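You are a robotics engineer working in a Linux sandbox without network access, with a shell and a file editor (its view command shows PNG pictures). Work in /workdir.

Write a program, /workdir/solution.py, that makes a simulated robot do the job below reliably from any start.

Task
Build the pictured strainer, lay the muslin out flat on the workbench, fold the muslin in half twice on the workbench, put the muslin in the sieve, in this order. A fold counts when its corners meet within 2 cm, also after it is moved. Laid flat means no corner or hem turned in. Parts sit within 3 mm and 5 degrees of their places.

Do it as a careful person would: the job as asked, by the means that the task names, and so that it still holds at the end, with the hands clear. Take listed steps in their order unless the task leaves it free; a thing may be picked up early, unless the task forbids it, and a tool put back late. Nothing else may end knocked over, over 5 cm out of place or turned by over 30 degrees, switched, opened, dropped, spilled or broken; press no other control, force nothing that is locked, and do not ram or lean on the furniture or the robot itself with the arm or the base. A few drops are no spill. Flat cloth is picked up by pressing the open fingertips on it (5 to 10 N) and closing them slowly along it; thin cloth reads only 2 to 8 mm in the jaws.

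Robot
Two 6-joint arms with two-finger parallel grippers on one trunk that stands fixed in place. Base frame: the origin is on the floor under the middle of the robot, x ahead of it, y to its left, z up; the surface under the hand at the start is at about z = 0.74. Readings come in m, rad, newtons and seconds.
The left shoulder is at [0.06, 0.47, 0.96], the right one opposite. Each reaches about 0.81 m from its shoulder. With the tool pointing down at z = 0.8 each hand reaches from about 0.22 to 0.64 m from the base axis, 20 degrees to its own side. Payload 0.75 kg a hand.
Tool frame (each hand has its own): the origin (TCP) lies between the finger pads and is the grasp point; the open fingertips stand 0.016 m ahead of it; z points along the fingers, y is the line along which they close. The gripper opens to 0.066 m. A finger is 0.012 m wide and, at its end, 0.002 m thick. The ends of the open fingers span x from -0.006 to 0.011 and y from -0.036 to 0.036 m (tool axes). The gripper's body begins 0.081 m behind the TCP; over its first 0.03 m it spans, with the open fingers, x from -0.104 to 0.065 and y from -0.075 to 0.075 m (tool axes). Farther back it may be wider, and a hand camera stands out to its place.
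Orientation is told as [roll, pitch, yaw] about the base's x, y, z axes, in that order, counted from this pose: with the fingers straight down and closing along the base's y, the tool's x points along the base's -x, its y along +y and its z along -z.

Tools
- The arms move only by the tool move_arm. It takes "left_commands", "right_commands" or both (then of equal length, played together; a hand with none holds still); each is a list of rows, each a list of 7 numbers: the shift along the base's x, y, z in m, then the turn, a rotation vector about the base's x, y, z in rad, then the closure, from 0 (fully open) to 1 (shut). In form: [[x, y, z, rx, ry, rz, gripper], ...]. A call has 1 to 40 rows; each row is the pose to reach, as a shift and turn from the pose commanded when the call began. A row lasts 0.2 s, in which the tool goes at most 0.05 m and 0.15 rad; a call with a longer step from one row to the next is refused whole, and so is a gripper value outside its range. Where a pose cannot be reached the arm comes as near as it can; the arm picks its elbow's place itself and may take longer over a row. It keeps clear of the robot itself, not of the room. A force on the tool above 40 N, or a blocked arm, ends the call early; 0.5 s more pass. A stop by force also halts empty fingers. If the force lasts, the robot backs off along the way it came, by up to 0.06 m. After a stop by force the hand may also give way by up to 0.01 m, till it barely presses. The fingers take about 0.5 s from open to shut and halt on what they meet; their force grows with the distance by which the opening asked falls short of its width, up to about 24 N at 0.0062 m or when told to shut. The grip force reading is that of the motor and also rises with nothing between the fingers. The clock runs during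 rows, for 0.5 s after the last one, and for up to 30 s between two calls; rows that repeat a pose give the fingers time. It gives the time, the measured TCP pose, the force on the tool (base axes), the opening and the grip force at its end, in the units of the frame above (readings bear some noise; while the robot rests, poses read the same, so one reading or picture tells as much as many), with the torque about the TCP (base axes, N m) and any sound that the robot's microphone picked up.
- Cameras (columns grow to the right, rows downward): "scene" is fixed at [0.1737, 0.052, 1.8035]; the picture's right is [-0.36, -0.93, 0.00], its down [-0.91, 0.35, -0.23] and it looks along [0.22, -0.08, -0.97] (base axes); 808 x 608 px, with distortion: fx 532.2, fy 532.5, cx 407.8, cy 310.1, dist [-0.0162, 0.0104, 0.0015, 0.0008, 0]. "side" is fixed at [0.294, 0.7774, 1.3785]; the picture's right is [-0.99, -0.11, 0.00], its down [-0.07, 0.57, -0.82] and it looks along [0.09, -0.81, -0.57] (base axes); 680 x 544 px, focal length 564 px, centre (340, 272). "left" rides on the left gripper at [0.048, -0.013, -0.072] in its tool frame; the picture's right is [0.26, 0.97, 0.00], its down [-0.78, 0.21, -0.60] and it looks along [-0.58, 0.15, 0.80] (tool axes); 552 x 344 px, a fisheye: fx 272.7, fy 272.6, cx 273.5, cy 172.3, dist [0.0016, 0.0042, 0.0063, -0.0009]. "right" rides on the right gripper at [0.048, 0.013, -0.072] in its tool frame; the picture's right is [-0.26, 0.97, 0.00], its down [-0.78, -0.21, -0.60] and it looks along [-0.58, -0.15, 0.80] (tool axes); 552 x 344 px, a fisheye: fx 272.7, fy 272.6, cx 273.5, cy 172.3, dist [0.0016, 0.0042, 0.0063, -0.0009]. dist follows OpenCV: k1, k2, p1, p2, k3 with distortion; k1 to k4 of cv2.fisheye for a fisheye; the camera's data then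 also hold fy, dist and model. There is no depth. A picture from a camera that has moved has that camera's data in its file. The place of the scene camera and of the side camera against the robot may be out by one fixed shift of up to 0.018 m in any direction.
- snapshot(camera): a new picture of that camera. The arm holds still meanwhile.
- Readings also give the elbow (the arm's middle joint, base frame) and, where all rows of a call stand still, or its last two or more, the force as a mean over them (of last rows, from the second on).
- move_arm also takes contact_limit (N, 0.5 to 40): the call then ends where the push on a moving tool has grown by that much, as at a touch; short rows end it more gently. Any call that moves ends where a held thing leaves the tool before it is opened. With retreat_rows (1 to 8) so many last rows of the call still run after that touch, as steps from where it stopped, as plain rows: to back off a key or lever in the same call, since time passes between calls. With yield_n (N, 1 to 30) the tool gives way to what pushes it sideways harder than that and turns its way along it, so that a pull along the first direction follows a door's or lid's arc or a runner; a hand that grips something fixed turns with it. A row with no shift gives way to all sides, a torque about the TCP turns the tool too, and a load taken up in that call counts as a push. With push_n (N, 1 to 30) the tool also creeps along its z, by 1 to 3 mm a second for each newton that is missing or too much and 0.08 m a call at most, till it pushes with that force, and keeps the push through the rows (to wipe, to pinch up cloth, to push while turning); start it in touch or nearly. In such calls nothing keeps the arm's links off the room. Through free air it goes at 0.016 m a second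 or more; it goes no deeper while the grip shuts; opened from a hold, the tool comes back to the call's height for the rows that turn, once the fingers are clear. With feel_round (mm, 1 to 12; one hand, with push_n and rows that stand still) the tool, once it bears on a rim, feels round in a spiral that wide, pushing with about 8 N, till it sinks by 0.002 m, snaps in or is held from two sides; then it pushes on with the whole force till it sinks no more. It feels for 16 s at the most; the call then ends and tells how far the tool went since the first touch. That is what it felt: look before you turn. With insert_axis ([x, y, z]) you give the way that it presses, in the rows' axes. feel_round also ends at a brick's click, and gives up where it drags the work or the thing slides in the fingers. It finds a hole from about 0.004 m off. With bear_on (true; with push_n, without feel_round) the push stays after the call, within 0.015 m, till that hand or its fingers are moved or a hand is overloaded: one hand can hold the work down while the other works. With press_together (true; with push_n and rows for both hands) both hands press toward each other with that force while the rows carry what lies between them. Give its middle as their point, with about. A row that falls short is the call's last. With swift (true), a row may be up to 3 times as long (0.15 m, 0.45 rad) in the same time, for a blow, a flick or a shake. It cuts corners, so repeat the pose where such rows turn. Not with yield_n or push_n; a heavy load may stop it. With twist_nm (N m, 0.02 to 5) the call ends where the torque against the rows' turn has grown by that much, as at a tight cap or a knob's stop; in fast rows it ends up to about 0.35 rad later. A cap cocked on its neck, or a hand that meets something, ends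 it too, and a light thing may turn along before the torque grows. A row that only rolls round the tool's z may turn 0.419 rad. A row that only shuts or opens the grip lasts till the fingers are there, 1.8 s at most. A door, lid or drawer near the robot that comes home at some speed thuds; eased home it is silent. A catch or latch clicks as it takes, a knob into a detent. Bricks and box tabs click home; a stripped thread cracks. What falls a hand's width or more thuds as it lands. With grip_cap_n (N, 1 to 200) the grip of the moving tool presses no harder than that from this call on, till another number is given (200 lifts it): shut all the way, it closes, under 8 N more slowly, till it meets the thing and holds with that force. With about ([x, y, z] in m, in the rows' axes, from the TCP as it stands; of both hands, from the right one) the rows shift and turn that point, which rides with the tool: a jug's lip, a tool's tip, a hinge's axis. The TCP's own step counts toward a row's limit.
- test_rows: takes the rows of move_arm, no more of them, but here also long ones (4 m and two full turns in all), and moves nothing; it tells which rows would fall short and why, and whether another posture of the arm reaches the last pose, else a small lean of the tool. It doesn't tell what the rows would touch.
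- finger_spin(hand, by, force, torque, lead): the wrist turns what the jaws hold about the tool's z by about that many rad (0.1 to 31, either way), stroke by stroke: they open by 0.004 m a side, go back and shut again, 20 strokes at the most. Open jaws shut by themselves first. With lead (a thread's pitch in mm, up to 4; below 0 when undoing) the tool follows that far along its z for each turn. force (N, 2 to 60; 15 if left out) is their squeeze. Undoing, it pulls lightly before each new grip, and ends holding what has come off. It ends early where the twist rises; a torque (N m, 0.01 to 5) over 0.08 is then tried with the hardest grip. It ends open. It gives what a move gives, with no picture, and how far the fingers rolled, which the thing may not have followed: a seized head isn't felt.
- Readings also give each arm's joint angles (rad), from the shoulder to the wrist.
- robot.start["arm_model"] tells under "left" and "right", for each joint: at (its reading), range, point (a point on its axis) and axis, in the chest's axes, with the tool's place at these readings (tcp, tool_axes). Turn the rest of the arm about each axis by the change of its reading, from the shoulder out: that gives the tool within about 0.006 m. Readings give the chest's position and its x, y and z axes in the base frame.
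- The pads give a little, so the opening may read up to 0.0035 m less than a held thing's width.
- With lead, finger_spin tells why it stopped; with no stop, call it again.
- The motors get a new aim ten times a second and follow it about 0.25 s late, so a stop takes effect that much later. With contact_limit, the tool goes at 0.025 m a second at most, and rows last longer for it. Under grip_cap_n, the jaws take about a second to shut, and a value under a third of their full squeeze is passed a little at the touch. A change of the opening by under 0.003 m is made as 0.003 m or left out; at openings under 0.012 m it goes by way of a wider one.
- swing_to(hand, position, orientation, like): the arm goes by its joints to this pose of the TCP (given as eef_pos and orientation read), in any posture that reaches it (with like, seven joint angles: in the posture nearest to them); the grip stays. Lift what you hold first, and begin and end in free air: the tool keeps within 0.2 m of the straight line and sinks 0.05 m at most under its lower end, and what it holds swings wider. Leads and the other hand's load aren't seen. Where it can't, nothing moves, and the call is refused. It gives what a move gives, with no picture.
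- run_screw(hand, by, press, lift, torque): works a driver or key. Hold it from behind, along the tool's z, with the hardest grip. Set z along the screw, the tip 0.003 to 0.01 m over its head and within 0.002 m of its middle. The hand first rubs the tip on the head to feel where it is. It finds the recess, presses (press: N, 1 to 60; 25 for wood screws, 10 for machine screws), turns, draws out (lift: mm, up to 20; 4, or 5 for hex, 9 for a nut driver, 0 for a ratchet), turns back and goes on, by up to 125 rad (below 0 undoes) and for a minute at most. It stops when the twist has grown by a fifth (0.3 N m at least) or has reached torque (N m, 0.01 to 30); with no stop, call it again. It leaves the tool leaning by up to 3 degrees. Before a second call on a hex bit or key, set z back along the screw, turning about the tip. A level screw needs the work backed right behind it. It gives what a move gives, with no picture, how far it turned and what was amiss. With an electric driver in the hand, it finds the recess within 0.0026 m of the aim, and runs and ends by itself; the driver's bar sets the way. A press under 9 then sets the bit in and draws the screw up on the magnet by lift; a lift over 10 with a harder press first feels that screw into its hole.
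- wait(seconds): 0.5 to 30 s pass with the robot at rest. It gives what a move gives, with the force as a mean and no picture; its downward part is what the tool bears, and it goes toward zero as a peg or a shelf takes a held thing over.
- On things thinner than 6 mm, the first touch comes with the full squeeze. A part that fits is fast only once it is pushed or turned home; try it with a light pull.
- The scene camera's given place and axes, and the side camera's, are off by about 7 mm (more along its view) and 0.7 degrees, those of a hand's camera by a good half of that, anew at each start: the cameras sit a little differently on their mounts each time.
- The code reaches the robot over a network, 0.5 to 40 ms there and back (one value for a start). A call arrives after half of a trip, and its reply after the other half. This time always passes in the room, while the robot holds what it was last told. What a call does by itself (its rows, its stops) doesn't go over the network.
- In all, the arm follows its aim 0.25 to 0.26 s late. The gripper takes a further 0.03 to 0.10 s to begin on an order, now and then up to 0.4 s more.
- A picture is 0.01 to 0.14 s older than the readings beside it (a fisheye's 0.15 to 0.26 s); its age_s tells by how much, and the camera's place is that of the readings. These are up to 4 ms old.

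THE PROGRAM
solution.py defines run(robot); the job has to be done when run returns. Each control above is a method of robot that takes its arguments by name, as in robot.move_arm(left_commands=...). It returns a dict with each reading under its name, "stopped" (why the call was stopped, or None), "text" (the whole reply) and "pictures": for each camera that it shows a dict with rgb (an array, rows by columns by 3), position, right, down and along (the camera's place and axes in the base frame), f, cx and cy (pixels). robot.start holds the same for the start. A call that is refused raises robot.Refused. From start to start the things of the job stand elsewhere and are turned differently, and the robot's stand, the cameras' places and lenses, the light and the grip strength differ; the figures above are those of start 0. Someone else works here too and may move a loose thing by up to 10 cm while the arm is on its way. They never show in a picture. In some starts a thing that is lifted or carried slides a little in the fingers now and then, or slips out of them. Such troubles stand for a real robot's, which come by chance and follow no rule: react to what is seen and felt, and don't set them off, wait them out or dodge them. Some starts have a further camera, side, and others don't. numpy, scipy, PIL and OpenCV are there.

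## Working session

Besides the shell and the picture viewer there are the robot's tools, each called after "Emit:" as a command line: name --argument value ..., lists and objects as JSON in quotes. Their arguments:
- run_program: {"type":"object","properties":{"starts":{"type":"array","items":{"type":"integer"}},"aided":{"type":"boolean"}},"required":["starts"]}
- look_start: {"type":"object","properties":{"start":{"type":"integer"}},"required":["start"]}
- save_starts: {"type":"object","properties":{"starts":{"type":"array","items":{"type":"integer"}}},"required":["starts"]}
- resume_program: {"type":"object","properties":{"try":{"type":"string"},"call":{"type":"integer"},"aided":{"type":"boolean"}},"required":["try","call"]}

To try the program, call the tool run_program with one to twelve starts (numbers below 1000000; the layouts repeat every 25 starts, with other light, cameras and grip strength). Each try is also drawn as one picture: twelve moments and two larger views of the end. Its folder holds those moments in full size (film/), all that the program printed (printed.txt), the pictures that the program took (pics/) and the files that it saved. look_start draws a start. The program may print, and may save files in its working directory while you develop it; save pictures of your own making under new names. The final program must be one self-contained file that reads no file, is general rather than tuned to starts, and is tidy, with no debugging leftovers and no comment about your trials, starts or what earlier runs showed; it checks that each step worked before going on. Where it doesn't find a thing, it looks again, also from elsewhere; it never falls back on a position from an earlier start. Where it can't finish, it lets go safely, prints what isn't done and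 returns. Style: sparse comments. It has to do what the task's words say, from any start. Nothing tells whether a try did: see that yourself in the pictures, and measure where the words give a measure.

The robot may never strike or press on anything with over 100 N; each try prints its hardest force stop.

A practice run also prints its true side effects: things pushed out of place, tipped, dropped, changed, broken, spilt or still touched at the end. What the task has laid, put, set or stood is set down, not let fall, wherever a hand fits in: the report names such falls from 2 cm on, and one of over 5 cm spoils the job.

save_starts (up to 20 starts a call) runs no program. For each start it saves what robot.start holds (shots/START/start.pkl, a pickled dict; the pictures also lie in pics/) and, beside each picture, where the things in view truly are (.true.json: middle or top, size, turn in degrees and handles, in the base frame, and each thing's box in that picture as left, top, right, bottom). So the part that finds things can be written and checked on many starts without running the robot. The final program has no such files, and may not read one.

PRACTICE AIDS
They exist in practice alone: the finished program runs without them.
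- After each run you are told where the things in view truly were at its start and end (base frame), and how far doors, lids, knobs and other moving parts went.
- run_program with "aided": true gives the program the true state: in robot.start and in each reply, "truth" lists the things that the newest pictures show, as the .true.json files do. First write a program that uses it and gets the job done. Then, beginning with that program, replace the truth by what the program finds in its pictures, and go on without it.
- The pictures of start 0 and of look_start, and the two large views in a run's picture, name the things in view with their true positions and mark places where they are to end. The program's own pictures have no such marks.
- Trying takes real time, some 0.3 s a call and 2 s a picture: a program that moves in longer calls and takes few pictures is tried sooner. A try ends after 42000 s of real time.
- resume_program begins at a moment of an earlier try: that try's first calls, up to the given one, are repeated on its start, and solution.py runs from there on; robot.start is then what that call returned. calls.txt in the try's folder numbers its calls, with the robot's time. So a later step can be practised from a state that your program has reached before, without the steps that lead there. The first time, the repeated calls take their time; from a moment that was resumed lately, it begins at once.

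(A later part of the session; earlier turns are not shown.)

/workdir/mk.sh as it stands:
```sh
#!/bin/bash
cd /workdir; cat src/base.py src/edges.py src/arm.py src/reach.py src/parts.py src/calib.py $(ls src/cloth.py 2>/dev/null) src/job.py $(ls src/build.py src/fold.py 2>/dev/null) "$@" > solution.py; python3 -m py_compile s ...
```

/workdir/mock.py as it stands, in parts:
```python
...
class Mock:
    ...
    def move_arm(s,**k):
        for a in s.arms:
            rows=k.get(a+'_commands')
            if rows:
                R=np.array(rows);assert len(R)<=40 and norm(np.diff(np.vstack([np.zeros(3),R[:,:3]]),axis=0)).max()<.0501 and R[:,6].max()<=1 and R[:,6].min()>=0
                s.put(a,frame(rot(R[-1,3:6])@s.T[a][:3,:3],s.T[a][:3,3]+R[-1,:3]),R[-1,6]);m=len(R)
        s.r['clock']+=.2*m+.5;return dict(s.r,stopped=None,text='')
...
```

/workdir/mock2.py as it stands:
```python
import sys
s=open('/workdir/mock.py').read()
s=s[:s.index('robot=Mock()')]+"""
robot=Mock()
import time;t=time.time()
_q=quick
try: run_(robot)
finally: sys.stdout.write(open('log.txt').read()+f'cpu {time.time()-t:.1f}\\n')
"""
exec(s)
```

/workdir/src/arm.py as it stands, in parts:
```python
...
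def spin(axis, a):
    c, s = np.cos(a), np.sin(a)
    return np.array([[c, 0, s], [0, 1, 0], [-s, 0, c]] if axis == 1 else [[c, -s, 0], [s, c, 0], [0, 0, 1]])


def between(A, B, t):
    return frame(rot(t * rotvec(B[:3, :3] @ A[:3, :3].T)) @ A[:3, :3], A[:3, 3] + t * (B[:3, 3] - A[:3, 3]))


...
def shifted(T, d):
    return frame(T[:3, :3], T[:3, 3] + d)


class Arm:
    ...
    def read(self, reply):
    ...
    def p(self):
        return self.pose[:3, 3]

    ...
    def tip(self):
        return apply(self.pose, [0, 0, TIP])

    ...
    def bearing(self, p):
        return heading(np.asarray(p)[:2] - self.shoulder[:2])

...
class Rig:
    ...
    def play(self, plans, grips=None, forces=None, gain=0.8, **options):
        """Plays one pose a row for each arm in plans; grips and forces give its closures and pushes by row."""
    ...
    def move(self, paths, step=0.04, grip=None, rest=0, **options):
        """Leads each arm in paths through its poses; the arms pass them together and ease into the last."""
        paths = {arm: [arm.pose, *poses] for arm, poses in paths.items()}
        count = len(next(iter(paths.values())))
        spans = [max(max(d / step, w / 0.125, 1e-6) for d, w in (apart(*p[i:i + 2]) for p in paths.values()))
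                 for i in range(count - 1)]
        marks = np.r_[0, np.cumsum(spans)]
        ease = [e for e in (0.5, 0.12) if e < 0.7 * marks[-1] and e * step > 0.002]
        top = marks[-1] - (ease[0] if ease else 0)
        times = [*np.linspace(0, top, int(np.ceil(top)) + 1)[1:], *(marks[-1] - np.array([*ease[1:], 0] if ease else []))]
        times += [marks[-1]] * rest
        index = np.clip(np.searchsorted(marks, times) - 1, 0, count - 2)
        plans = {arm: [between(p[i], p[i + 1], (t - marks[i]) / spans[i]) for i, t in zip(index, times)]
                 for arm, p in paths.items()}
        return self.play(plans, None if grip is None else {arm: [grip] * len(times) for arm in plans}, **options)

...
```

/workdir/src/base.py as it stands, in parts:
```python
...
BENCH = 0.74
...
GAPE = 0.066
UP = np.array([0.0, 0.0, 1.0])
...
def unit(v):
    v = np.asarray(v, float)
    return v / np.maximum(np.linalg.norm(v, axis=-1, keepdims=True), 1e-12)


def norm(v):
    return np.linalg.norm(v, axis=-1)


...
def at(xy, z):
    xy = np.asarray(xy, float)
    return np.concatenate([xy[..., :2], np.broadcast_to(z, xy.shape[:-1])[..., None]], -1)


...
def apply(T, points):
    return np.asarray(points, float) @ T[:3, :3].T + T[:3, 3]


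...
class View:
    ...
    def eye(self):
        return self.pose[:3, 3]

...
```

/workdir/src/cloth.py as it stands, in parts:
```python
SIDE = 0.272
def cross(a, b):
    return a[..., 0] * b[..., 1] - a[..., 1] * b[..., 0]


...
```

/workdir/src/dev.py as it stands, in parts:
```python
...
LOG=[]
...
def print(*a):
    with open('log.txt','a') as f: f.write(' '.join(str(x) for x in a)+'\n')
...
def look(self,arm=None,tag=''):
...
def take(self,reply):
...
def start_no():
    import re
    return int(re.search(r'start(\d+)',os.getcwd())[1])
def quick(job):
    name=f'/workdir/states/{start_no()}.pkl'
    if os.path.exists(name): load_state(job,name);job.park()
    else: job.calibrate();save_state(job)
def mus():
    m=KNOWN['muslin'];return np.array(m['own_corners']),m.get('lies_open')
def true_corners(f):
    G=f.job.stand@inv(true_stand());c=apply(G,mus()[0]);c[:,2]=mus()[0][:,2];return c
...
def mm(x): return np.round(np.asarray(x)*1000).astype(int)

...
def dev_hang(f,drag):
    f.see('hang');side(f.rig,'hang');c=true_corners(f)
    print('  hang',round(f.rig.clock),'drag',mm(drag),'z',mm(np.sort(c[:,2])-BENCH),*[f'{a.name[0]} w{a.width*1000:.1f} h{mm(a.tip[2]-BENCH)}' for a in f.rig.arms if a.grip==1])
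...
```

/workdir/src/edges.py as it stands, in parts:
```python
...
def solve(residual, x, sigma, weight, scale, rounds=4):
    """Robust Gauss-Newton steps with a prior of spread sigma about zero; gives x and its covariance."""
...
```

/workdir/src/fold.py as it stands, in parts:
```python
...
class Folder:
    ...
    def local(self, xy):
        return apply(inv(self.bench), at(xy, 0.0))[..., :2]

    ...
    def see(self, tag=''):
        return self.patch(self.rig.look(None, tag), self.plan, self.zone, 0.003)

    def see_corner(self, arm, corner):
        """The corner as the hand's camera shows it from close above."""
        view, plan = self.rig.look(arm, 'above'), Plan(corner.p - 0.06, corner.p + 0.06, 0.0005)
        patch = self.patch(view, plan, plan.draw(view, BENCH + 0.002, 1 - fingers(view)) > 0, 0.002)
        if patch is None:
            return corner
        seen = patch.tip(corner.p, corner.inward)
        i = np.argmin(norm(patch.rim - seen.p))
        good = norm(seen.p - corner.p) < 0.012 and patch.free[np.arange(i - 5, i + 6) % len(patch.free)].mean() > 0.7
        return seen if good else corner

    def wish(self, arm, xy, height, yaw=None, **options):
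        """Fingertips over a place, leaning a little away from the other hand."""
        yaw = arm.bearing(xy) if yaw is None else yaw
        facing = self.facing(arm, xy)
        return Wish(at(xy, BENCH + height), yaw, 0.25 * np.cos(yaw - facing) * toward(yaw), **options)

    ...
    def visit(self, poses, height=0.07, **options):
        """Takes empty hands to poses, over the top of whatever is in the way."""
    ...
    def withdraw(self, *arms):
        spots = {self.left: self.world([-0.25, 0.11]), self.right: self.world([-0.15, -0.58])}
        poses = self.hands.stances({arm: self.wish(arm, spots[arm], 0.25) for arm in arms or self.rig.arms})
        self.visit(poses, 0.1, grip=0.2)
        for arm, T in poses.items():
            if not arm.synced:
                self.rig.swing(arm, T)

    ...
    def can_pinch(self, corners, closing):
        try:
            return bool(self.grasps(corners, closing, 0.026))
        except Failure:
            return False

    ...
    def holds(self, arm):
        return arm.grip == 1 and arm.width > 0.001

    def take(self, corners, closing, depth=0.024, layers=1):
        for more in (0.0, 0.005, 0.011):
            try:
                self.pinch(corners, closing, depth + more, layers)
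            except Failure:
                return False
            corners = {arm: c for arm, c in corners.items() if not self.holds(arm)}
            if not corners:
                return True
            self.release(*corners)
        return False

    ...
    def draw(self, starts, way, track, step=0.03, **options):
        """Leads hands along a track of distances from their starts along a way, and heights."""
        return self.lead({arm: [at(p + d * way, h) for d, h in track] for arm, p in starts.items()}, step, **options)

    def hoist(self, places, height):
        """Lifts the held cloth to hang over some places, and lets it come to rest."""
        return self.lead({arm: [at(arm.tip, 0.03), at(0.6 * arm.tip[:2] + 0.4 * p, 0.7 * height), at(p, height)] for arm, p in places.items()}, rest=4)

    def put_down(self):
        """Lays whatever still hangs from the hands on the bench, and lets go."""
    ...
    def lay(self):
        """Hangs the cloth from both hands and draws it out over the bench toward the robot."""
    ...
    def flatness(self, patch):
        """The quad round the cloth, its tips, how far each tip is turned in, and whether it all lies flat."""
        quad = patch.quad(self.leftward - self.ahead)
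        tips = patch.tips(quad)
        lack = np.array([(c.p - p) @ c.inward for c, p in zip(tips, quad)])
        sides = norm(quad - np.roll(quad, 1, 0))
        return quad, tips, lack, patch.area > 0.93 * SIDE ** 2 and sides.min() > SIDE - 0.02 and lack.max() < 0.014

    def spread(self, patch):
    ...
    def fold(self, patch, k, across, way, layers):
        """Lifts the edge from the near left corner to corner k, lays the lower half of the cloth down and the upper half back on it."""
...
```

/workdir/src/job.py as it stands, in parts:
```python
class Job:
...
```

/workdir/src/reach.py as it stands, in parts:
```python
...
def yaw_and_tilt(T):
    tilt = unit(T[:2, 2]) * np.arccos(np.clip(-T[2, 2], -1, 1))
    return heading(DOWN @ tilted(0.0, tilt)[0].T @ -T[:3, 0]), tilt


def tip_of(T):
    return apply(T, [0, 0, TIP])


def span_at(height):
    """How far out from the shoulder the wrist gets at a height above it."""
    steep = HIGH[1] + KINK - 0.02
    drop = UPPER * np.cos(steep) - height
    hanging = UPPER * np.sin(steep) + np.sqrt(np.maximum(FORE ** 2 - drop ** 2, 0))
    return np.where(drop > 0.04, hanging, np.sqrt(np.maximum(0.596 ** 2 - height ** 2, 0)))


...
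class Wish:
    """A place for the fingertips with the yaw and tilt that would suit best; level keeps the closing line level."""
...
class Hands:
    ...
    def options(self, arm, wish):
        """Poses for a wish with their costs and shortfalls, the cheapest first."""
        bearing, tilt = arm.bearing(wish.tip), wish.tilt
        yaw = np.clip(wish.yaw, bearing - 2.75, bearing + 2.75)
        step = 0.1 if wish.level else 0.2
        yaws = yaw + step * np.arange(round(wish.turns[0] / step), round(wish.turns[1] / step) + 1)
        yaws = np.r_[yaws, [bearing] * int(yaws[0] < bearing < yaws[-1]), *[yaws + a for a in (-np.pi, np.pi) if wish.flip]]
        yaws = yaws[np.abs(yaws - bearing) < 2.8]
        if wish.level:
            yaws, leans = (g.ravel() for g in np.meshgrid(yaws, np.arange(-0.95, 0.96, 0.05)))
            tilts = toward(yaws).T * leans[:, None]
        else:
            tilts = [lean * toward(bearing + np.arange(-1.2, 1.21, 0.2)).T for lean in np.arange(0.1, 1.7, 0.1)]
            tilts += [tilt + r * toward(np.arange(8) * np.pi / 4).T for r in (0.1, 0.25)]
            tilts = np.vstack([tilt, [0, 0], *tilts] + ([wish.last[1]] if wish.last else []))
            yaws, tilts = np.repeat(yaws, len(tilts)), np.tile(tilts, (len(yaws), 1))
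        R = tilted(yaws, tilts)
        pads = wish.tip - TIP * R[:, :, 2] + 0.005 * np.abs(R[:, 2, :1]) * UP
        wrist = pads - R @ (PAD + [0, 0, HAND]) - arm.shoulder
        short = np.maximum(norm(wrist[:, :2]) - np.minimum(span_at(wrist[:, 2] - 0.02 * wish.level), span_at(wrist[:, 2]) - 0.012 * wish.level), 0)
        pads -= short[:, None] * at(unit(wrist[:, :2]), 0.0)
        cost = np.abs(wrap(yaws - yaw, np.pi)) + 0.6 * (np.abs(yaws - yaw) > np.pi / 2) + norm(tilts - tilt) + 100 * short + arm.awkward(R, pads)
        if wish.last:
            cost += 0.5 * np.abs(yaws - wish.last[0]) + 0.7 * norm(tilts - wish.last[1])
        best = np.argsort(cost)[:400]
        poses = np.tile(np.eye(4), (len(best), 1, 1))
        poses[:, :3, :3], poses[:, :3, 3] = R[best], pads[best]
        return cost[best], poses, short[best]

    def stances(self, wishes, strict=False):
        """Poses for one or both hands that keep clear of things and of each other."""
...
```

View /workdir/v/a.png

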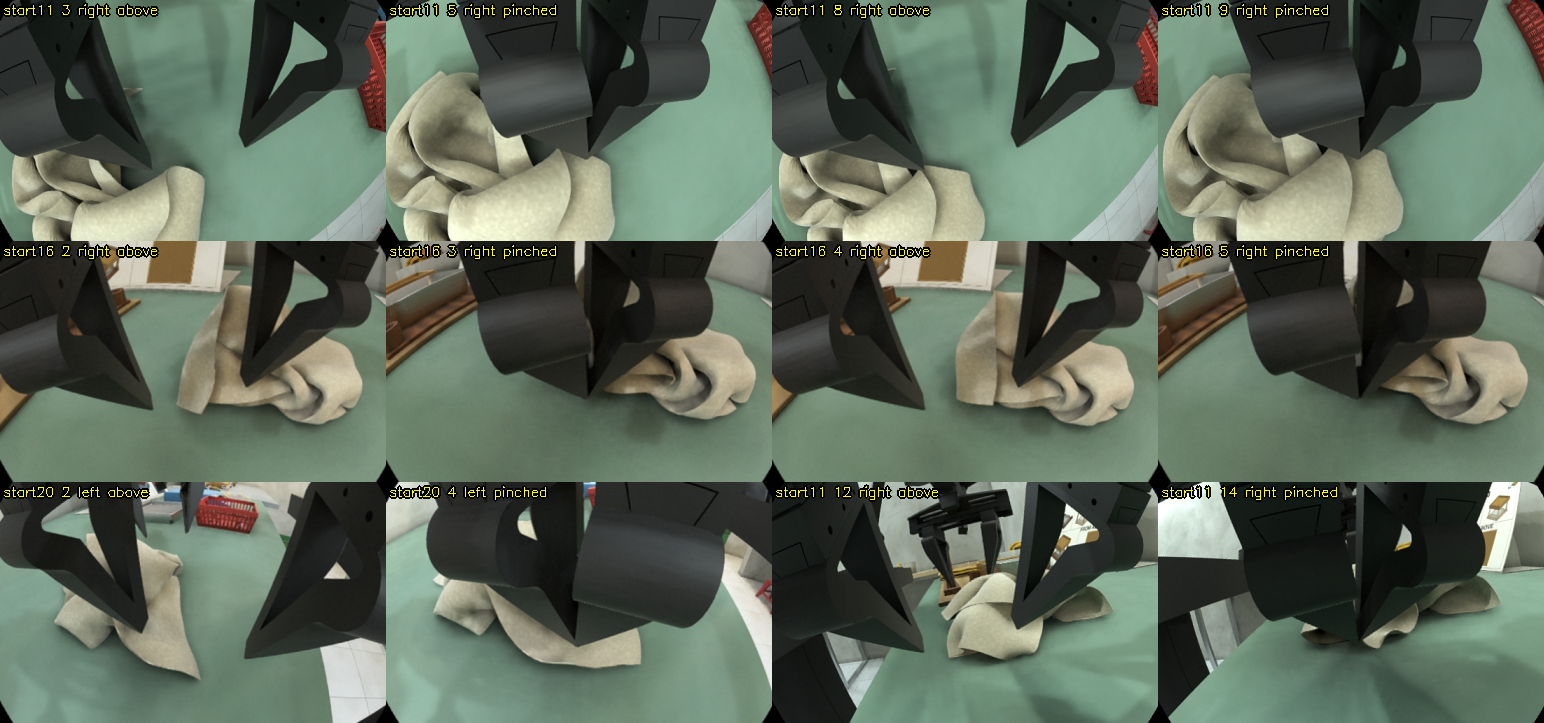

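```bash
cd /workdir
python3 - <<'P'
s=open('src/arm.py').read()
s=s.replace("spans = [max(max(d / step, w / 0.125, 1e-6)","spans = [max(max(d / step, w / max(0.125, 3 * step - 0.02), 1e-6)")
open('src/arm.py','w').write(s)
s=open('src/reach.py').read()
s=s.replace("np.minimum(span_at(wrist[:, 2] - 0.02 * wish.level), span_at(wrist[:, 2]) - 0.012 * wish.level)","np.minimum(span_at(wrist[:, 2] - 0.035 * wish.level), span_at(wrist[:, 2]) - 0.012 * wish.level)")
open('src/reach.py','w').write(s)
s=open('src/fold.py').read()
s=s.replace("good = norm(seen.p - corner.p) < 0.012 and","good = norm(seen.p - corner.p) < (0.012 if corner.turn == np.pi / 2 else 0.006) and")
s=s.replace("for more in (0.0, 0.005, 0.011):","for more in (0.0, 0.006, 0.016):")
open('src/fold.py','w').write(s)
P
python3 t27.py 2>&1 | tail -3 | cut -c1-200
cat > src/exp16.py <<'P'

def put(T,xy,z=0.0): return shifted(T,at(xy-tip_of(T)[:2],z))
def plough(f,arm,a,b,lean):
    far=max((a,b),key=lambda p:norm(p-arm.shoulder[:2]));out=[]
    yaw=arm.bearing(far)
    w=Wish(at(far+0.02*unit(far-arm.shoulder[:2]),BENCH),yaw,lean*unit(b-a))
    y,t=yaw_and_tilt(f.hands.stances({arm:w})[arm])
    return [f.hands.stances({arm:Wish(at(p,BENCH),y,t)})[arm] for p in (a,b)]
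def stroke(f,arm,a,b,N=0.0,h=0.0045):
    rig=f.rig;A,B=plough(f,arm,a,b,0.0 if N else 0.5);n=int(np.ceil(norm(b-a)/0.012));way=at(unit(b-a),0.0);g=1-0.014/GAPE
    f.visit({arm:shifted(A,0.04*UP-0.03*at(A[:2,2],0.0))},0.05,grip=0.0);rig.look(arm,'before')
    rig.move({arm:[shifted(A,0.03*UP),shifted(A,0.02*UP),shifted(A,h*UP)]},0.012,grip=g)
    line=[between(A,B,k/n) for k in range(1,n+1)]
    if N: rig.play({arm:[A]*3+line+[B]},None,{arm:[0*UP,-N/2*UP,-N*UP]+[-N*UP+0.6*N*way]*n+[-N*UP]},dogged=True)
    else: rig.play({arm:[shifted(T,h*UP) for T in line]},dogged=True,gain=0)
    miss=mm([(arm.p-B[:3,3])@way,arm.p[2]-B[2,3]]);rig.look(arm,'stroked')
    rig.move({arm:[shifted(B,0.03*UP)]},0.015,dogged=True,gain=0)
    return miss
def ideal(f,patch):
    c=true_corners(f);best=None
    for i in range(4):
        a,b=c[i,:2],c[(i+1)%4,:2];e=unit(b-a);n=e[::-1]*[-1,1];n=n*np.sign(n@(patch.middle-a))
        for o in (a,b-.266*e):
            q=np.roll(np.array([o,o+.266*e,o+.266*(e+n),o+.266*n]),i,0)
            loc=(patch.rim-q.mean(0))@np.array([e,n]).T;d=np.abs(loc).max(1)-.136
            s=np.sum(np.abs(d)<.005)-2*np.sum(d>.008)
            if best is None or s>best[0]: best=s,q
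    q=best[1]
    for _ in range(5):
        e,n=unit(q[1]-q[0]),unit(q[3]-q[0]);m=q.mean(0);loc=(patch.rim-m)@np.array([e,n]).T;k=np.abs(loc).argmax(1)
        nor=np.array([e,n])[k]*np.sign(loc[np.arange(len(k)),k])[:,None];d=np.abs(loc).max(1)-.136;w=np.where(d>0,1/(1+(d/.01)**2),1/(1+(d/.003)**2)**2)
        A=np.c_[nor,cross(patch.rim-m,nor)];x=np.linalg.solve(A.T@(A*w[:,None])+1e-3*np.eye(3),A.T@(w*d));q=m+x[:2]+(q-m)@spin(2,x[2])[:2,:2].T
    o=[int(np.argmax(f.local(q)@d)) for d in ([-1,1],[-1,-1],[1,-1],[1,1])]
    q,c=q[o],c[o];d=norm(c[:,:2]-q);rim=np.array([norm(patch.rim-p[:2]).min() for p in c])
    kind=['ok' if d[k]<.013 else 'top' if c[k,2]>BENCH+.0045 and rim[k]>.005 else 'pleat' if rim[k]<=.007 and (patch.tip(q[k],unit(q.mean(0)-q[k])).p-c[k,:2])@unit(q[k]-q.mean(0))<.008 else 'top' if c[k,2]>BENCH+.0045 else 'under' for k in range(4)]
    return q,c,d,kind
def lay2(self):
    ends={self.left:self.home+0.02*self.ahead-0.012*self.leftward,self.right:self.home+0.02*self.ahead-(SIDE-0.014)*self.leftward}
    length=SIDE-0.018;self.lays+=1;rig=self.rig
    drag=max([0.0]+[d for d in np.arange(0,0.07,0.005) if norm(ends[self.left]+(length+d)*self.ahead-self.left.shoulder[:2])<0.8 and self.local(ends[self.left])[0]+length+d<self.FAR-0.03])
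    ok=self.hoist({arm:p+(length+drag)*self.ahead for arm,p in ends.items()},length+0.025)
    for arm in ends: self.grips[arm].e=at(self.ahead,0.0)
    if not ok: return
    dev_hang(self,drag)
    if self.shake:
        d=-at(self.ahead,0.0)*0.11
        rig.play({a:[shifted(a.pose,d*s) for s in (1,1,0,0,1,0,1,0,0,0,0,0,0,0,0,0)] for a in ends},gain=0,swift=True);dev_hang(self,-1)
    fast=(self.lays+start_no())%2
    if fast:
        self.draw(ends,self.ahead,[(0.55*length+0.4*drag,0.62*length),(0.04,0.05)],0.13,swift=True,gain=0)
        self.draw(ends,self.ahead,[(0.02,0.024),(0,0.012)])
    else: self.draw(ends,self.ahead,[(length+drag-0.01,length),(0.025,0.024),(0,0.012)])
    print('  laid','fast' if fast else 'slow',[self.holds(a) for a in ends])
Folder.lay=lay2
def flip(f,patch):
    tips=f.flatness(patch)[1];L,R=f.rig.arms
    if not f.can_pinch({L:tips[0],R:tips[3]},-f.leftward): print('  cannot flip');return f.spread(patch)
    if f.take({L:tips[0],R:tips[3]},-f.leftward):
        for a in (L,R): f.grips[a].square-=np.pi/2
        print('  FLIP');f.lay()
def run(robot):
    job=Job(robot);quick(job)
    f=Folder(job);f.follow=0.5;rig=job.rig;f.lays=0;f.shake=start_no() in (2,7,14,20)
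    f.hands.obstacles=np.vstack([f.hands.obstacles,apply(f.bench,[[-0.161,w,z] for w in (-.03,.03,.09,.15) for z in np.arange(0.02,0.13,0.02)])])
    try:
        f.withdraw();strokes=0
        while rig.clock<230:
            patch=f.see('state')
            if patch.area<.6*SIDE**2:
                print('state',round(rig.clock),mus()[1],'#',len(LOG))
                f.spread(f.patch(rig.look(None,'x'),f.plan,f.zone,0.01));f.put_down();strokes=0;continue
            q,c,d,kind=ideal(f,patch)
            print('state',round(rig.clock),mus()[1],*[f'{k}{mm(x)}z{mm(p[2]-BENCH)}' for k,x,p in zip(kind,d,c)],'#',len(LOG))
            todo=[k for k in np.argsort(-d) if kind[k] in('top','pleat')]
            if todo and strokes<4 and ('under' not in kind or kind[todo[0]]=='top' and strokes<2):
                k=todo[0];strokes+=1;inw=unit(q.mean(0)-q[k]);way=unit(c[k,:2]-q[k])
                if kind[k]=='top': m=stroke(f,f.right,c[k,:2]+0.012*way+0.018*inw,q[k]-0.012*way+0.018*inw)
                else: m=stroke(f,f.right,c[k,:2]+0.016*inw,q[k]+0.010*inw,3.0)
                print('  stroke',k,kind[k],m);f.withdraw(f.right)
            else:
                flip(f,patch);f.put_down();strokes=0
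        patch=f.see('state');q,c,d,kind=ideal(f,patch)
        print('state',round(rig.clock),mus()[1],*[f'{k}{mm(x)}z{mm(p[2]-BENCH)}' for k,x,p in zip(kind,d,c)],'#',len(LOG))
    except Failure as e:
        import traceback;print('FAIL',e,f.hands.why,[x.name for x in traceback.extract_tb(e.__traceback__)])
P
./mk.sh src/dev.py src/exp16.py; python3 t27.py 2>&1 | tail -26 | cut -c1-160; python3 mock2.py 026_start5 11 2>&1 | cut -c1-160 | tail -12
```

```text
22 [-216. -158.] x0.27 L0.62/0.77 lay -95/0.4 89/0.0 f1 -78/0.3 12/0.3 f2 -101/0.5 100/0.6 cR 84/0.2 3 0.67 cL NO
23 [-204. -186.] x0.32 L0.59/0.72 lay -88/0.3 102/0.2 f1 -5/0.4 14/0.6 f2 -88/0.4 102/0.6 cR 97/0.2 0 0.76 cL -54/0.7 4 0.54
24 [-196. -182.] x0.29 L0.62/0.76 lay -96/0.4 94/0.2 f1 -19/0.6 -6/0.2 f2 -96/0.4 94/0.6 cR 89/0.2 3 0.70 cL NO
0 [-200. -154.] x0.28 L0.64/0.77 lay -71/0.4 96/0.2 f1 -71/0.4 19/0.4 f2 -71/0.5 96/0.6 cR 91/0.2 4 0.65 cL NO
1 [-216. -142.] x0.32 L0.66/0.82 lay -83/0.6 90/0.2 f1 -77/0.6 -79/0.2 f2 -94/0.7 90/0.3 cR 85/0.2 4 0.66 cL NO
2 [-216. -238.] x0.31 L0.53/0.71 lay -98/0.2 92/0.2 f1 2/0.4 15/0.7 f2 -98/0.6 92/0.4 cR 87/0.2 0 0.85 cL -93/0.6 4 0.54
3 [-216. -142.] x0.33 L0.66/0.81 lay -83/0.6 95/0.2 f1 -72/0.6 72/0.6 f2 -83/0.6 95/0.4 cR 90/0.2 3 0.69 cL NO
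4 [-196. -182.] x0.30 L0.59/0.74 lay -92/0.3 98/0.2 f1 -9/0.4 -2/0.5 f2 -92/0.4 98/0.6 cR 93/0.2 2 0.73 cL -58/0.8 4 0.55
5 [-196. -182.] x0.30 L0.53/0.70 lay -96/0.3 94/0.2 f1 4/0.2 17/0.5 f2 -96/0.4 94/0.6 cR 89/0.2 0 0.77 cL -91/0.5 4 0.53
6 [-216. -142.] x0.28 L0.66/0.78 lay -85/0.6 99/0.1 f1 -68/0.6 -58/0.2 f2 -85/0.6 99/0.4 cR 94/0.2 4 0.63 cL NO
7 [-208. -146.] x0.30 L0.63/0.77 lay -81/0.4 97/0.1 f1 -70/0.4 20/0.6 f2 -81/0.5 97/0.6 cR 92/0.2 4 0.67 cL NO
8 [-212. -158.] x0.29 L0.62/0.78 lay -92/0.4 92/0.3 f1 -75/0.4 9/0.4 f2 -98/0.6 92/0.4 cR 87/0.2 3 0.67 cL NO
9 [-212. -142.] x0.25 L0.65/0.79 lay -88/0.5 107/0.6 f1 -88/0.6 -44/0.4 f2 -94/0.6 96/0.5 cR 85/0.2 4 0.60 cL NO
10 [-196. -182.] x0.28 L0.60/0.74 lay -93/0.3 97/0.2 f1 -16/0.4 -3/0.3 f2 -93/0.4 97/0.7 cR 92/0.2 2 0.71 cL -61/0.8 4 0.55
11 [-208. -186.] x0.29 L0.53/0.69 lay -94/0.3 96/0.2 f1 6/0.4 13/0.6 f2 -94/0.4 96/0.7 cR 91/0.2 0 0.79 cL -89/0.4 4 0.52
12 [-216. -142.] x0.28 L0.64/0.79 lay -93/0.5 91/0.3 f1 -76/0.5 -55/0.3 f2 -93/0.6 91/0.5 cR 86/0.2 4 0.64 cL NO
13 [-196. -182.] x0.30 L0.59/0.72 lay -89/0.3 101/0.2 f1 -6/0.4 1/0.5 f2 -89/0.4 101/0.6 cR 96/0.2 2 0.73 cL -50/0.7 4 0.53
14 [-212. -198.] x0.29 L0.53/0.69 lay -95/0.3 95/0.2 f1 5/0.4 12/0.6 f2 -95/0.4 95/0.6 cR 90/0.2 0 0.80 cL -90/0.4 4 0.52
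15 [-216. -142.] x0.30 L0.67/0.80 lay -75/0.6 98/0.1 f1 -69/0.7 -71/0.2 f2 -86/0.7 98/0.3 cR 93/0.2 4 0.64 cL NO
16 [-216. -202.] x0.29 L0.52/0.68 lay -93/0.3 97/0.2 f1 7/0.4 14/0.6 f2 -93/0.4 97/0.7 cR 92/0.2 0 0.80 cL -88/0.4 4 0.51
17 [-196. -182.] x0.32 L0.60/0.73 lay -89/0.3 101/0.2 f1 -12/0.4 7/0.5 f2 -89/0.4 101/0.6 cR 96/0.2 2 0.74 cL NO
18 [-196. -182.] x0.28 L0.63/0.76 lay -93/0.4 97/0.2 f1 -70/0.4 -3/0.2 f2 -93/0.4 97/0.6 cR 92/0.2 3 0.68 cL NO
19 [-196. -170.] x0.29 L0.63/0.77 lay -71/0.4 96/0.2 f1 -71/0.4 2/0.2 f2 -71/0.5 96/0.6 cR 91/0.2 3 0.67 cL NO
20 [-196. -182.] x0.29 L0.52/0.69 lay -97/0.2 93/0.2 f1 3/0.3 16/0.6 f2 -97/0.4 93/0.6 cR 88/0.3 0 0.79 cL -92/0.4 4 0.52
21 [-196. -182.] x0.28 L0.59/0.73 lay -92/0.3 98/0.1 f1 -15/0.4 -2/0.3 f2 -92/0.4 98/0.7 cR 93/0.2 2 0.71 cL -58/0.7 4 0.54
22 [-216. -158.] x0.27 L0.62/0.77 lay -95/0.4 89/0.0 f1 -78/0.3 12/0.3 f2 -101/0.5 100/0.6 cR 84/0.2 3 0.67 cL NO
23 [-204. -186.] x0.32 L0.59/0.72 lay -88/0.3 102/0.2 f1 -5/0.4 14/0.6 f2 -88/0.4 102/0.6 cR 97/0.2 0 0.76 cL -54/0.7 4 0.54
24 [-196. -182.] x0.29 L0.62/0.76 lay -96/0.4 94/0.2 f1 -19/0.6 -6/0.2 f2 -96/0.4 94/0.6 cR 89/0.2 3 0.70 cL NO
  File "<string>", line 33, in <module>
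  File "<string>", line 1973, in run_
  File "<string>", line 1952, in flip
  File "<string>", line 1942, in lay2
  File "<string>", line 1637, in draw
  File "<string>", line 1632, in lead
  File "<string>", line 790, in travel
  File "<string>", line 599, in move
  File "<string>", line 532, in play
  File "<string>", line 557, in send
  File "<string>", line 18, in move_arm
AssertionError
```

```bash
cd /workdir; sed -i "s/.max()<.0501 and/.max()<(.1501 if k.get('swift') else .0501) and/" mock.py; python3 mock2.py 026_start5 11 2>&1 | cut -c1-160 | tail -6; python3 mock2.py 026_start2 8 2>&1 | cut -c1-160 | head -12
```

```text
state 217 0.9 pleat13z1 ok8z1 ok5z1 top57z9 # 61
  stroke 3 top [1 5]
state 228 0.9 pleat13z1 ok8z1 ok5z1 top57z9 # 64
  stroke 3 top [1 5]
state 238 0.9 pleat13z1 ok8z1 ok5z1 top57z9 # 67
cpu 10.4
state 2 0.86 pleat46z3 under21z1 ok10z1 pleat42z1 # 1
  pinch l w1.7 tip[ 54 201] e-11 r w1.7 tip[ 45 233] e-79 # 5
  FLIP
  hang 17 drag 70 z [1 1 1 3] l w1.7 h291 r w1.7 h280
  hang 20 drag -1000 z [1 1 1 3] l w1.7 h294 r w1.7 h280
  laid fast [True, True]
state 33 0.86 pleat46z3 under21z1 ok10z1 pleat42z1 # 8
  pinch l w1.7 tip[ 45 202] e-11 r w1.7 tip[ 42 234] e-79 # 12
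  FLIP
  hang 47 drag 70 z [1 1 1 3] l w1.7 h288 r w1.7 h280
  hang 51 drag -1000 z [1 1 1 3] l w1.7 h289 r w1.7 h281
  laid slow [True, True]
```

Emit:
run_program --starts '[0,1,2,5,7,14,16,20]' --aided true

```text
start 0: the program ran to its end; ended at 272 s after 197 calls; force stops 5, the hardest at 41 N; side effects: none; picture: runs/027_start0/film.png
truly, at the start (base frame, m): bamboo leg middle [0.314, 0.178, 0.81], turned 91.0 degrees; bamboo leg middle [0.315, 0.118, 0.81], turned 91.0 degrees; bamboo leg middle [0.317, 0.058, 0.81], turned 91.0 degrees; bamboo leg middle [0.318, -0.002, 0.81], turned 91.0 degrees; sieve middle [0.529, 0.282, 0.772], turned -100.0 degrees; muslin middle [0.435, -0.242, 0.758], its own corners [[0.53, -0.269, 0.742], [0.497, -0.192, 0.741], [0.368, -0.155, 0.742], [0.414, -0.341, 0.741]], 26% lying open; workbench top [0.593, -0.23, 0.74], turned 91.0 degrees; sieve top [0.529, 0.282, 0.772], turned 80.0 degrees; parts board middle [0.44, 0.151, 0.75], turned -89.0 degrees; drip stand middle [0.478, 0.032, 0.771], turned -89.0 degrees; basket middle [0.384, -0.605, 0.765], turned -89.0 degrees
truly, at the end (base frame, m): bamboo leg middle [0.314, 0.178, 0.81], turned 91.0 degrees; bamboo leg middle [0.315, 0.118, 0.81], turned 91.0 degrees; bamboo leg middle [0.317, 0.058, 0.81], turned 91.0 degrees; bamboo leg middle [0.318, -0.002, 0.81], turned 91.0 degrees; sieve middle [0.529, 0.282, 0.772], turned -100.0 degrees; muslin middle [0.309, -0.238, 0.728], its own corners [[0.428, -0.383, 0.741], [0.225, -0.349, 0.661], [0.249, -0.114, 0.675], [0.413, -0.128, 0.741]], 71% lying open; workbench top [0.593, -0.23, 0.74], turned 91.0 degrees; sieve top [0.529, 0.282, 0.772], turned 80.0 degrees; basket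 middle [0.384, -0.605, 0.765], turned -89.0 degrees; parts board middle [0.44, 0.151, 0.75], turned -89.0 degrees; steel platter middle [0.559, -0.601, 0.752], turned -89.0 degrees; drip stand middle [0.478, 0.032, 0.771], turned -89.0 degrees; small balance middle [0.501, -0.817, 0.772], turned -89.0 degrees; yellow key middle [0.425, -0.869, 0.773], slid to -0.0 (shut 0.0, open 0.002)
truly, parts that move: yellow key slides from 0 (shut) to 2 (open) mm: -0 at the start, -0 to -0 on the way, -0 at the end

start 1: the program ran to its end; ended at 251 s after 152 calls; force stops 0; side effects: none; picture: runs/027_start1/film.png
truly, at the start (base frame, m): bamboo leg middle [0.395, 0.148, 0.81], turned 85.0 degrees; bamboo leg middle [0.391, 0.088, 0.81], turned 85.0 degrees; bamboo leg middle [0.386, 0.028, 0.81], turned 85.0 degrees; bamboo leg middle [0.381, -0.032, 0.81], turned 85.0 degrees; sieve middle [0.58, 0.251, 0.772], turned -92.0 degrees; muslin middle [0.426, -0.311, 0.761], its own corners [[0.517, -0.313, 0.748], [0.454, -0.26, 0.741], [0.347, -0.268, 0.742], [0.426, -0.421, 0.747]], 22% lying open; workbench top [0.63, -0.288, 0.74], turned 85.0 degrees; sieve top [0.58, 0.251, 0.772], turned 88.0 degrees; parts board middle [0.518, 0.108, 0.75], turned -95.0 degrees; drip stand middle [0.543, -0.015, 0.771], turned -95.0 degrees
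truly, at the end (base frame, m): bamboo leg middle [0.412, 0.217, 0.81], turned 90.0 degrees; bamboo leg middle [0.412, 0.157, 0.81], turned 90.0 degrees; bamboo leg middle [0.412, 0.097, 0.81], turned 90.0 degrees; bamboo leg middle [0.412, 0.037, 0.81], turned 92.0 degrees; sieve middle [0.586, 0.32, 0.772], turned -91.0 degrees; muslin middle [0.445, -0.165, 0.744], its own corners [[0.622, -0.224, 0.741], [0.368, -0.328, 0.747], [0.293, -0.128, 0.742], [0.498, -0.044, 0.757]], 82% lying open; workbench top [0.63, -0.288, 0.74], turned 85.0 degrees; sieve top [0.586, 0.32, 0.772], turned 89.0 degrees; basket middle [0.382, -0.639, 0.765], turned -95.0 degrees; steel platter middle [0.557, -0.653, 0.752], turned -95.0 degrees; parts board middle [0.537, 0.188, 0.75], turned -90.0 degrees; drip stand middle [0.573, 0.074, 0.771], turned -90.0 degrees; small balance middle [0.476, -0.862, 0.772], turned -95.0 degrees; yellow key middle [0.395, -0.906, 0.773], slid to -0.0 (shut 0.0, open 0.002)
truly, parts that move: yellow key slides from 0 (shut) to 2 (open) mm: -0 at the start, -0 to -0 on the way, -0 at the end

start 2: the program ran to its end; ended at 258 s after 156 calls; force stops 0; side effects: none; picture: runs/027_start2/film.png
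truly, at the start (base frame, m): bamboo leg middle [0.392, 0.387, 0.81], turned 87.0 degrees; bamboo leg middle [0.389, 0.327, 0.81], turned 87.0 degrees; bamboo leg middle [0.385, 0.267, 0.81], turned 87.0 degrees; bamboo leg middle [0.382, 0.207, 0.81], turned 87.0 degrees; sieve middle [0.557, 0.467, 0.772], turned -93.0 degrees; muslin middle [0.46, -0.065, 0.761], its own corners [[0.55, -0.058, 0.748], [0.495, -0.015, 0.741], [0.384, -0.01, 0.741], [0.458, -0.168, 0.741]], 22% lying open; workbench top [0.637, -0.043, 0.74], turned 87.0 degrees; sieve top [0.557, 0.467, 0.772], turned 87.0 degrees; parts board middle [0.515, 0.35, 0.75], turned -93.0 degrees; drip stand middle [0.543, 0.228, 0.771], turned -93.0 degrees; basket middle [0.397, -0.4, 0.765], turned -93.0 degrees
truly, at the end (base frame, m): bamboo leg middle [0.392, 0.387, 0.81], turned 87.0 degrees; bamboo leg middle [0.389, 0.327, 0.81], turned 87.0 degrees; bamboo leg middle [0.385, 0.267, 0.81], turned 87.0 degrees; bamboo leg middle [0.382, 0.207, 0.81], turned 87.0 degrees; sieve middle [0.557, 0.467, 0.772], turned -93.0 degrees; muslin middle [0.434, -0.142, 0.742], its own corners [[0.559, -0.29, 0.741], [0.31, -0.264, 0.761], [0.321, -0.004, 0.756], [0.567, -0.027, 0.741]], 96% lying open; workbench top [0.637, -0.043, 0.74], turned 87.0 degrees; sieve top [0.557, 0.467, 0.772], turned 87.0 degrees; basket middle [0.411, -0.413, 0.765], turned -95.0 degrees; parts board middle [0.515, 0.35, 0.75], turned -93.0 degrees; steel platter middle [0.572, -0.41, 0.752], turned -93.0 degrees; drip stand middle [0.543, 0.228, 0.771], turned -93.0 degrees; small balance middle [0.496, -0.621, 0.772], turned -93.0 degrees; yellow key middle [0.416, -0.666, 0.773], slid to -0.0 (shut 0.0, open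 0.002)
truly, parts that move: yellow key slides from 0 (shut) to 2 (open) mm: -0 at the start, -0 to -0 on the way, -0 at the end; brown mailer front wall turns from 90 (shut) to 0 (open) degrees: 0 at the start, 0 to 0 on the way, 0 at the end; brown mailer right front ear turns from 90 (shut) to 0 (open) degrees: -0 at the start, -0 to -0 on the way, -0 at the end; brown mailer left front ear turns from 90 (shut) to 0 (open) degrees: -0 at the start, -0 to -0 on the way, -0 at the end

start 5: the program ran to its end; ended at 262 s after 186 calls; force stops 1, the hardest at 42 N; side effects: none; picture: runs/027_start5/film.png
truly, at the start (base frame, m): bamboo leg middle [0.338, 0.324, 0.81], turned 89.0 degrees; bamboo leg middle [0.336, 0.264, 0.81], turned 89.0 degrees; bamboo leg middle [0.335, 0.204, 0.81], turned 89.0 degrees; bamboo leg middle [0.334, 0.144, 0.81], turned 89.0 degrees; sieve middle [0.551, 0.4, 0.772], turned 178.0 degrees; muslin middle [0.461, -0.12, 0.76], its own corners [[0.552, -0.113, 0.741], [0.5, -0.052, 0.741], [0.399, -0.062, 0.741], [0.477, -0.2, 0.741]], 21% lying open; workbench top [0.599, -0.096, 0.74], turned 89.0 degrees; sieve top [0.551, 0.4, 0.772], turned -2.0 degrees; drip stand middle [0.495, 0.171, 0.771], turned -91.0 degrees; parts board middle [0.462, 0.292, 0.75], turned -91.0 degrees; basket middle [0.374, -0.462, 0.765], turned -91.0 degrees
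truly, at the end (base frame, m): bamboo leg middle [0.338, 0.324, 0.81], turned 89.0 degrees; bamboo leg middle [0.336, 0.264, 0.81], turned 89.0 degrees; bamboo leg middle [0.335, 0.204, 0.81], turned 89.0 degrees; bamboo leg middle [0.334, 0.144, 0.81], turned 89.0 degrees; sieve middle [0.551, 0.4, 0.772], turned 178.0 degrees; muslin middle [0.409, -0.176, 0.749], its own corners [[0.521, -0.305, 0.742], [0.293, -0.243, 0.758], [0.404, -0.103, 0.768], [0.516, -0.056, 0.741]], 65% lying open; workbench top [0.599, -0.096, 0.74], turned 89.0 degrees; sieve top [0.551, 0.4, 0.772], turned -2.0 degrees; basket middle [0.374, -0.462, 0.765], turned -91.0 degrees; parts board middle [0.462, 0.292, 0.75], turned -91.0 degrees; steel platter middle [0.549, -0.465, 0.752], turned -91.0 degrees; drip stand middle [0.495, 0.171, 0.771], turned -91.0 degrees; small balance middle [0.482, -0.679, 0.772], turned -91.0 degrees; yellow key middle [0.403, -0.727, 0.773], slid to -0.0 (shut 0.0, open 0.002)
truly, parts that move: yellow key slides from 0 (shut) to 2 (open) mm: -0 at the start, -0 to -0 on the way, -0 at the end

start 7: the program ran to its end; ended at 234 s after 137 calls; force stops 2, the hardest at 47 N; side effects: none; picture: runs/027_start7/film.png
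truly, at the start (base frame, m): bamboo leg middle [0.333, 0.177, 0.81], turned 92.0 degrees; bamboo leg middle [0.335, 0.117, 0.81], turned 92.0 degrees; bamboo leg middle [0.338, 0.057, 0.81], turned 92.0 degrees; bamboo leg middle [0.341, -0.003, 0.81], turned 92.0 degrees; sieve middle [0.527, 0.3, 0.772], turned -179.0 degrees; muslin middle [0.421, -0.257, 0.759], its own corners [[0.503, -0.301, 0.753], [0.475, -0.23, 0.741], [0.354, -0.194, 0.743], [0.378, -0.354, 0.741]], 24% lying open; workbench top [0.62, -0.226, 0.74], turned 92.0 degrees; sieve top [0.527, 0.3, 0.772], turned 1.0 degrees; parts board middle [0.459, 0.152, 0.75], turned -88.0 degrees; drip stand middle [0.499, 0.034, 0.771], turned -88.0 degrees; basket middle [0.417, -0.605, 0.765], turned -88.0 degrees; steel platter middle [0.592, -0.598, 0.752], turned -88.0 degrees
truly, at the end (base frame, m): bamboo leg middle [0.333, 0.177, 0.81], turned 92.0 degrees; bamboo leg middle [0.335, 0.117, 0.81], turned 92.0 degrees; bamboo leg middle [0.338, 0.057, 0.81], turned 92.0 degrees; bamboo leg middle [0.341, -0.003, 0.81], turned 92.0 degrees; sieve middle [0.527, 0.3, 0.772], turned -179.0 degrees; muslin middle [0.409, -0.219, 0.743], its own corners [[0.545, -0.348, 0.741], [0.52, -0.083, 0.748], [0.308, -0.142, 0.787], [0.34, -0.342, 0.76]], 82% lying open; workbench top [0.62, -0.226, 0.74], turned 92.0 degrees; sieve top [0.527, 0.3, 0.772], turned 1.0 degrees; basket middle [0.417, -0.605, 0.765], turned -88.0 degrees; parts board middle [0.459, 0.152, 0.75], turned -88.0 degrees; steel platter middle [0.592, -0.598, 0.752], turned -88.0 degrees; drip stand middle [0.499, 0.034, 0.771], turned -88.0 degrees; small balance middle [0.538, -0.815, 0.772], turned -88.0 degrees; yellow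 key middle [0.462, -0.869, 0.773], slid to -0.0 (shut 0.0, open 0.002)
truly, parts that move: yellow key slides from 0 (shut) to 2 (open) mm: -0 at the start, -0 to -0 on the way, -0 at the end

start 14: the program ran to its end; ended at 236 s after 171 calls; force stops 2, the hardest at 44 N; side effects: none; picture: runs/027_start14/film.png
truly, at the start (base frame, m): bamboo leg middle [0.343, 0.343, 0.81], turned 90.0 degrees; bamboo leg middle [0.344, 0.283, 0.81], turned 90.0 degrees; bamboo leg middle [0.345, 0.223, 0.81], turned 90.0 degrees; bamboo leg middle [0.345, 0.164, 0.81], turned 90.0 degrees; sieve middle [0.554, 0.442, 0.772], turned 98.0 degrees; muslin middle [0.503, -0.109, 0.758], its own corners [[0.584, -0.113, 0.741], [0.537, -0.06, 0.741], [0.456, -0.097, 0.741], [0.51, -0.166, 0.741]], 20% lying open; workbench top [0.616, -0.069, 0.74], turned 90.0 degrees; sieve top [0.554, 0.442, 0.772], turned -82.0 degrees; drip stand middle [0.505, 0.195, 0.771], turned -90.0 degrees; parts board middle [0.469, 0.315, 0.75], turned -90.0 degrees; basket middle [0.4, -0.441, 0.765], turned -90.0 degrees
truly, at the end (base frame, m): bamboo leg middle [0.343, 0.343, 0.81], turned 90.0 degrees; bamboo leg middle [0.344, 0.283, 0.81], turned 90.0 degrees; bamboo leg middle [0.345, 0.223, 0.81], turned 90.0 degrees; bamboo leg middle [0.345, 0.164, 0.81], turned 90.0 degrees; sieve middle [0.554, 0.442, 0.772], turned 98.0 degrees; muslin middle [0.434, -0.117, 0.742], its own corners [[0.556, -0.266, 0.741], [0.297, -0.23, 0.755], [0.305, 0.021, 0.741], [0.573, -0.011, 0.741]], 94% lying open; workbench top [0.616, -0.069, 0.74], turned 90.0 degrees; sieve top [0.554, 0.442, 0.772], turned -82.0 degrees; basket middle [0.4, -0.441,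 0.765], turned -90.0 degrees; parts board middle [0.469, 0.315, 0.75], turned -90.0 degrees; steel platter middle [0.575, -0.44, 0.752], turned -90.0 degrees; drip stand middle [0.505, 0.195, 0.771], turned -90.0 degrees; small balance middle [0.514, -0.655, 0.772], turned -90.0 degrees; yellow key middle [0.437, -0.706, 0.773], slid to -0.0 (shut 0.0, open 0.002)
truly, parts that move: yellow key slides from 0 (shut) to 2 (open) mm: -0 at the start, -0 to -0 on the way, -0 at the end

start 16: the program ran to its end; ended at 256 s after 187 calls; force stops 0; side effects: none; picture: runs/027_start16/film.png
truly, at the start (base frame, m): bamboo leg middle [0.328, 0.351, 0.81], turned 92.0 degrees; bamboo leg middle [0.33, 0.291, 0.81], turned 92.0 degrees; bamboo leg middle [0.333, 0.231, 0.81], turned 92.0 degrees; bamboo leg middle [0.336, 0.171, 0.81], turned 92.0 degrees; sieve middle [0.512, 0.465, 0.772], turned -10.0 degrees; muslin middle [0.499, -0.123, 0.759], its own corners [[0.584, -0.093, 0.748], [0.516, -0.046, 0.741], [0.424, -0.097, 0.773], [0.525, -0.211, 0.74]], 21% lying open; workbench top [0.615, -0.052, 0.74], turned 92.0 degrees; sieve top [0.512, 0.465, 0.772], turned 170.0 degrees; parts board middle [0.454, 0.326, 0.75], turned -88.0 degrees; drip stand middle [0.494, 0.208, 0.771], turned -88.0 degrees; leaflet middle [0.778, 0.183, 0.873], turned -90.0 degrees
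truly, at the end (base frame, m): bamboo leg middle [0.328, 0.351, 0.81], turned 92.0 degrees; bamboo leg middle [0.33, 0.291, 0.81], turned 92.0 degrees; bamboo leg middle [0.333, 0.231, 0.81], turned 92.0 degrees; bamboo leg middle [0.336, 0.171, 0.81], turned 92.0 degrees; sieve middle [0.512, 0.465, 0.772], turned -10.0 degrees; muslin middle [0.396, -0.137, 0.744], its own corners [[0.544, -0.255, 0.741], [0.471, -0.01, 0.76], [0.293, -0.06, 0.782], [0.327, -0.247, 0.745]], 75% lying open; workbench top [0.615, -0.052, 0.74], turned 92.0 degrees; sieve top [0.512, 0.465, 0.772], turned 170.0 degrees; basket middle [0.412, -0.432, 0.765], turned -88.0 degrees; parts board middle [0.454, 0.326, 0.75], turned -88.0 degrees; steel platter middle [0.587, -0.424, 0.752], turned -88.0 degrees; drip stand middle [0.494, 0.208, 0.771], turned -88.0 degrees; small balance middle [0.533, -0.641, 0.772], turned -88.0 degrees; yellow key middle [0.457, -0.695, 0.773], slid to -0.0 (shut 0.0, open 0.002)
truly, parts that move: yellow key slides from 0 (shut) to 2 (open) mm: -0 at the start, -0 to -0 on the way, -0 at the end

start 20: the program ran to its end; ended at 245 s after 159 calls; force stops 2, the hardest at 45 N; side effects: none; picture: runs/027_start20/film.png
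truly, at the start (base frame, m): bamboo leg middle [0.342, 0.341, 0.81], turned 88.0 degrees; bamboo leg middle [0.34, 0.281, 0.81], turned 88.0 degrees; bamboo leg middle [0.337, 0.221, 0.81], turned 88.0 degrees; bamboo leg middle [0.335, 0.161, 0.81], turned 88.0 degrees; sieve middle [0.52, 0.44, 0.772], turned -18.0 degrees; muslin middle [0.433, -0.11, 0.761], its own corners [[0.531, -0.112, 0.741], [0.467, -0.068, 0.741], [0.349, -0.044, 0.741], [0.49, -0.167, 0.743]], 24% lying open; workbench top [0.594, -0.085, 0.74], turned 88.0 degrees; sieve top [0.52, 0.44, 0.772], turned 162.0 degrees; parts board middle [0.466, 0.306, 0.75], turned -92.0 degrees; drip stand middle [0.496, 0.184, 0.771], turned -92.0 degrees; leaflet middle [0.779, 0.148, 0.873], turned -98.0 degrees
truly, at the end (base frame, m): bamboo leg middle [0.342, 0.341, 0.81], turned 88.0 degrees; bamboo leg middle [0.34, 0.281, 0.81], turned 88.0 degrees; bamboo leg middle [0.337, 0.221, 0.81], turned 88.0 degrees; bamboo leg middle [0.335, 0.161, 0.81], turned 88.0 degrees; sieve middle [0.52, 0.44, 0.772], turned -18.0 degrees; muslin middle [0.306, -0.092, 0.727], its own corners [[0.427, -0.232, 0.741], [0.424, 0.038, 0.741], [0.257, 0.017, 0.697], [0.234, -0.211, 0.66]], 71% lying open; workbench top [0.594, -0.085, 0.74], turned 88.0 degrees; sieve top [0.52, 0.44, 0.772], turned 162.0 degrees; basket middle [0.36, -0.445, 0.765], turned -92.0 degrees; parts board middle [0.466, 0.306, 0.75], turned -92.0 degrees; steel platter middle [0.535, -0.453, 0.752], turned -92.0 degrees; drip stand middle [0.496, 0.184, 0.771], turned -92.0 degrees; small balance middle [0.463, -0.665, 0.772], turned -92.0 degrees; yellow key middle [0.383, -0.712, 0.773], slid to -0.0 (shut 0.0, open 0.002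)
truly, parts that move: yellow key slides from 0 (shut) to 2 (open) mm: -0 at the start, -0 to -0 on the way, -0 at the end
```

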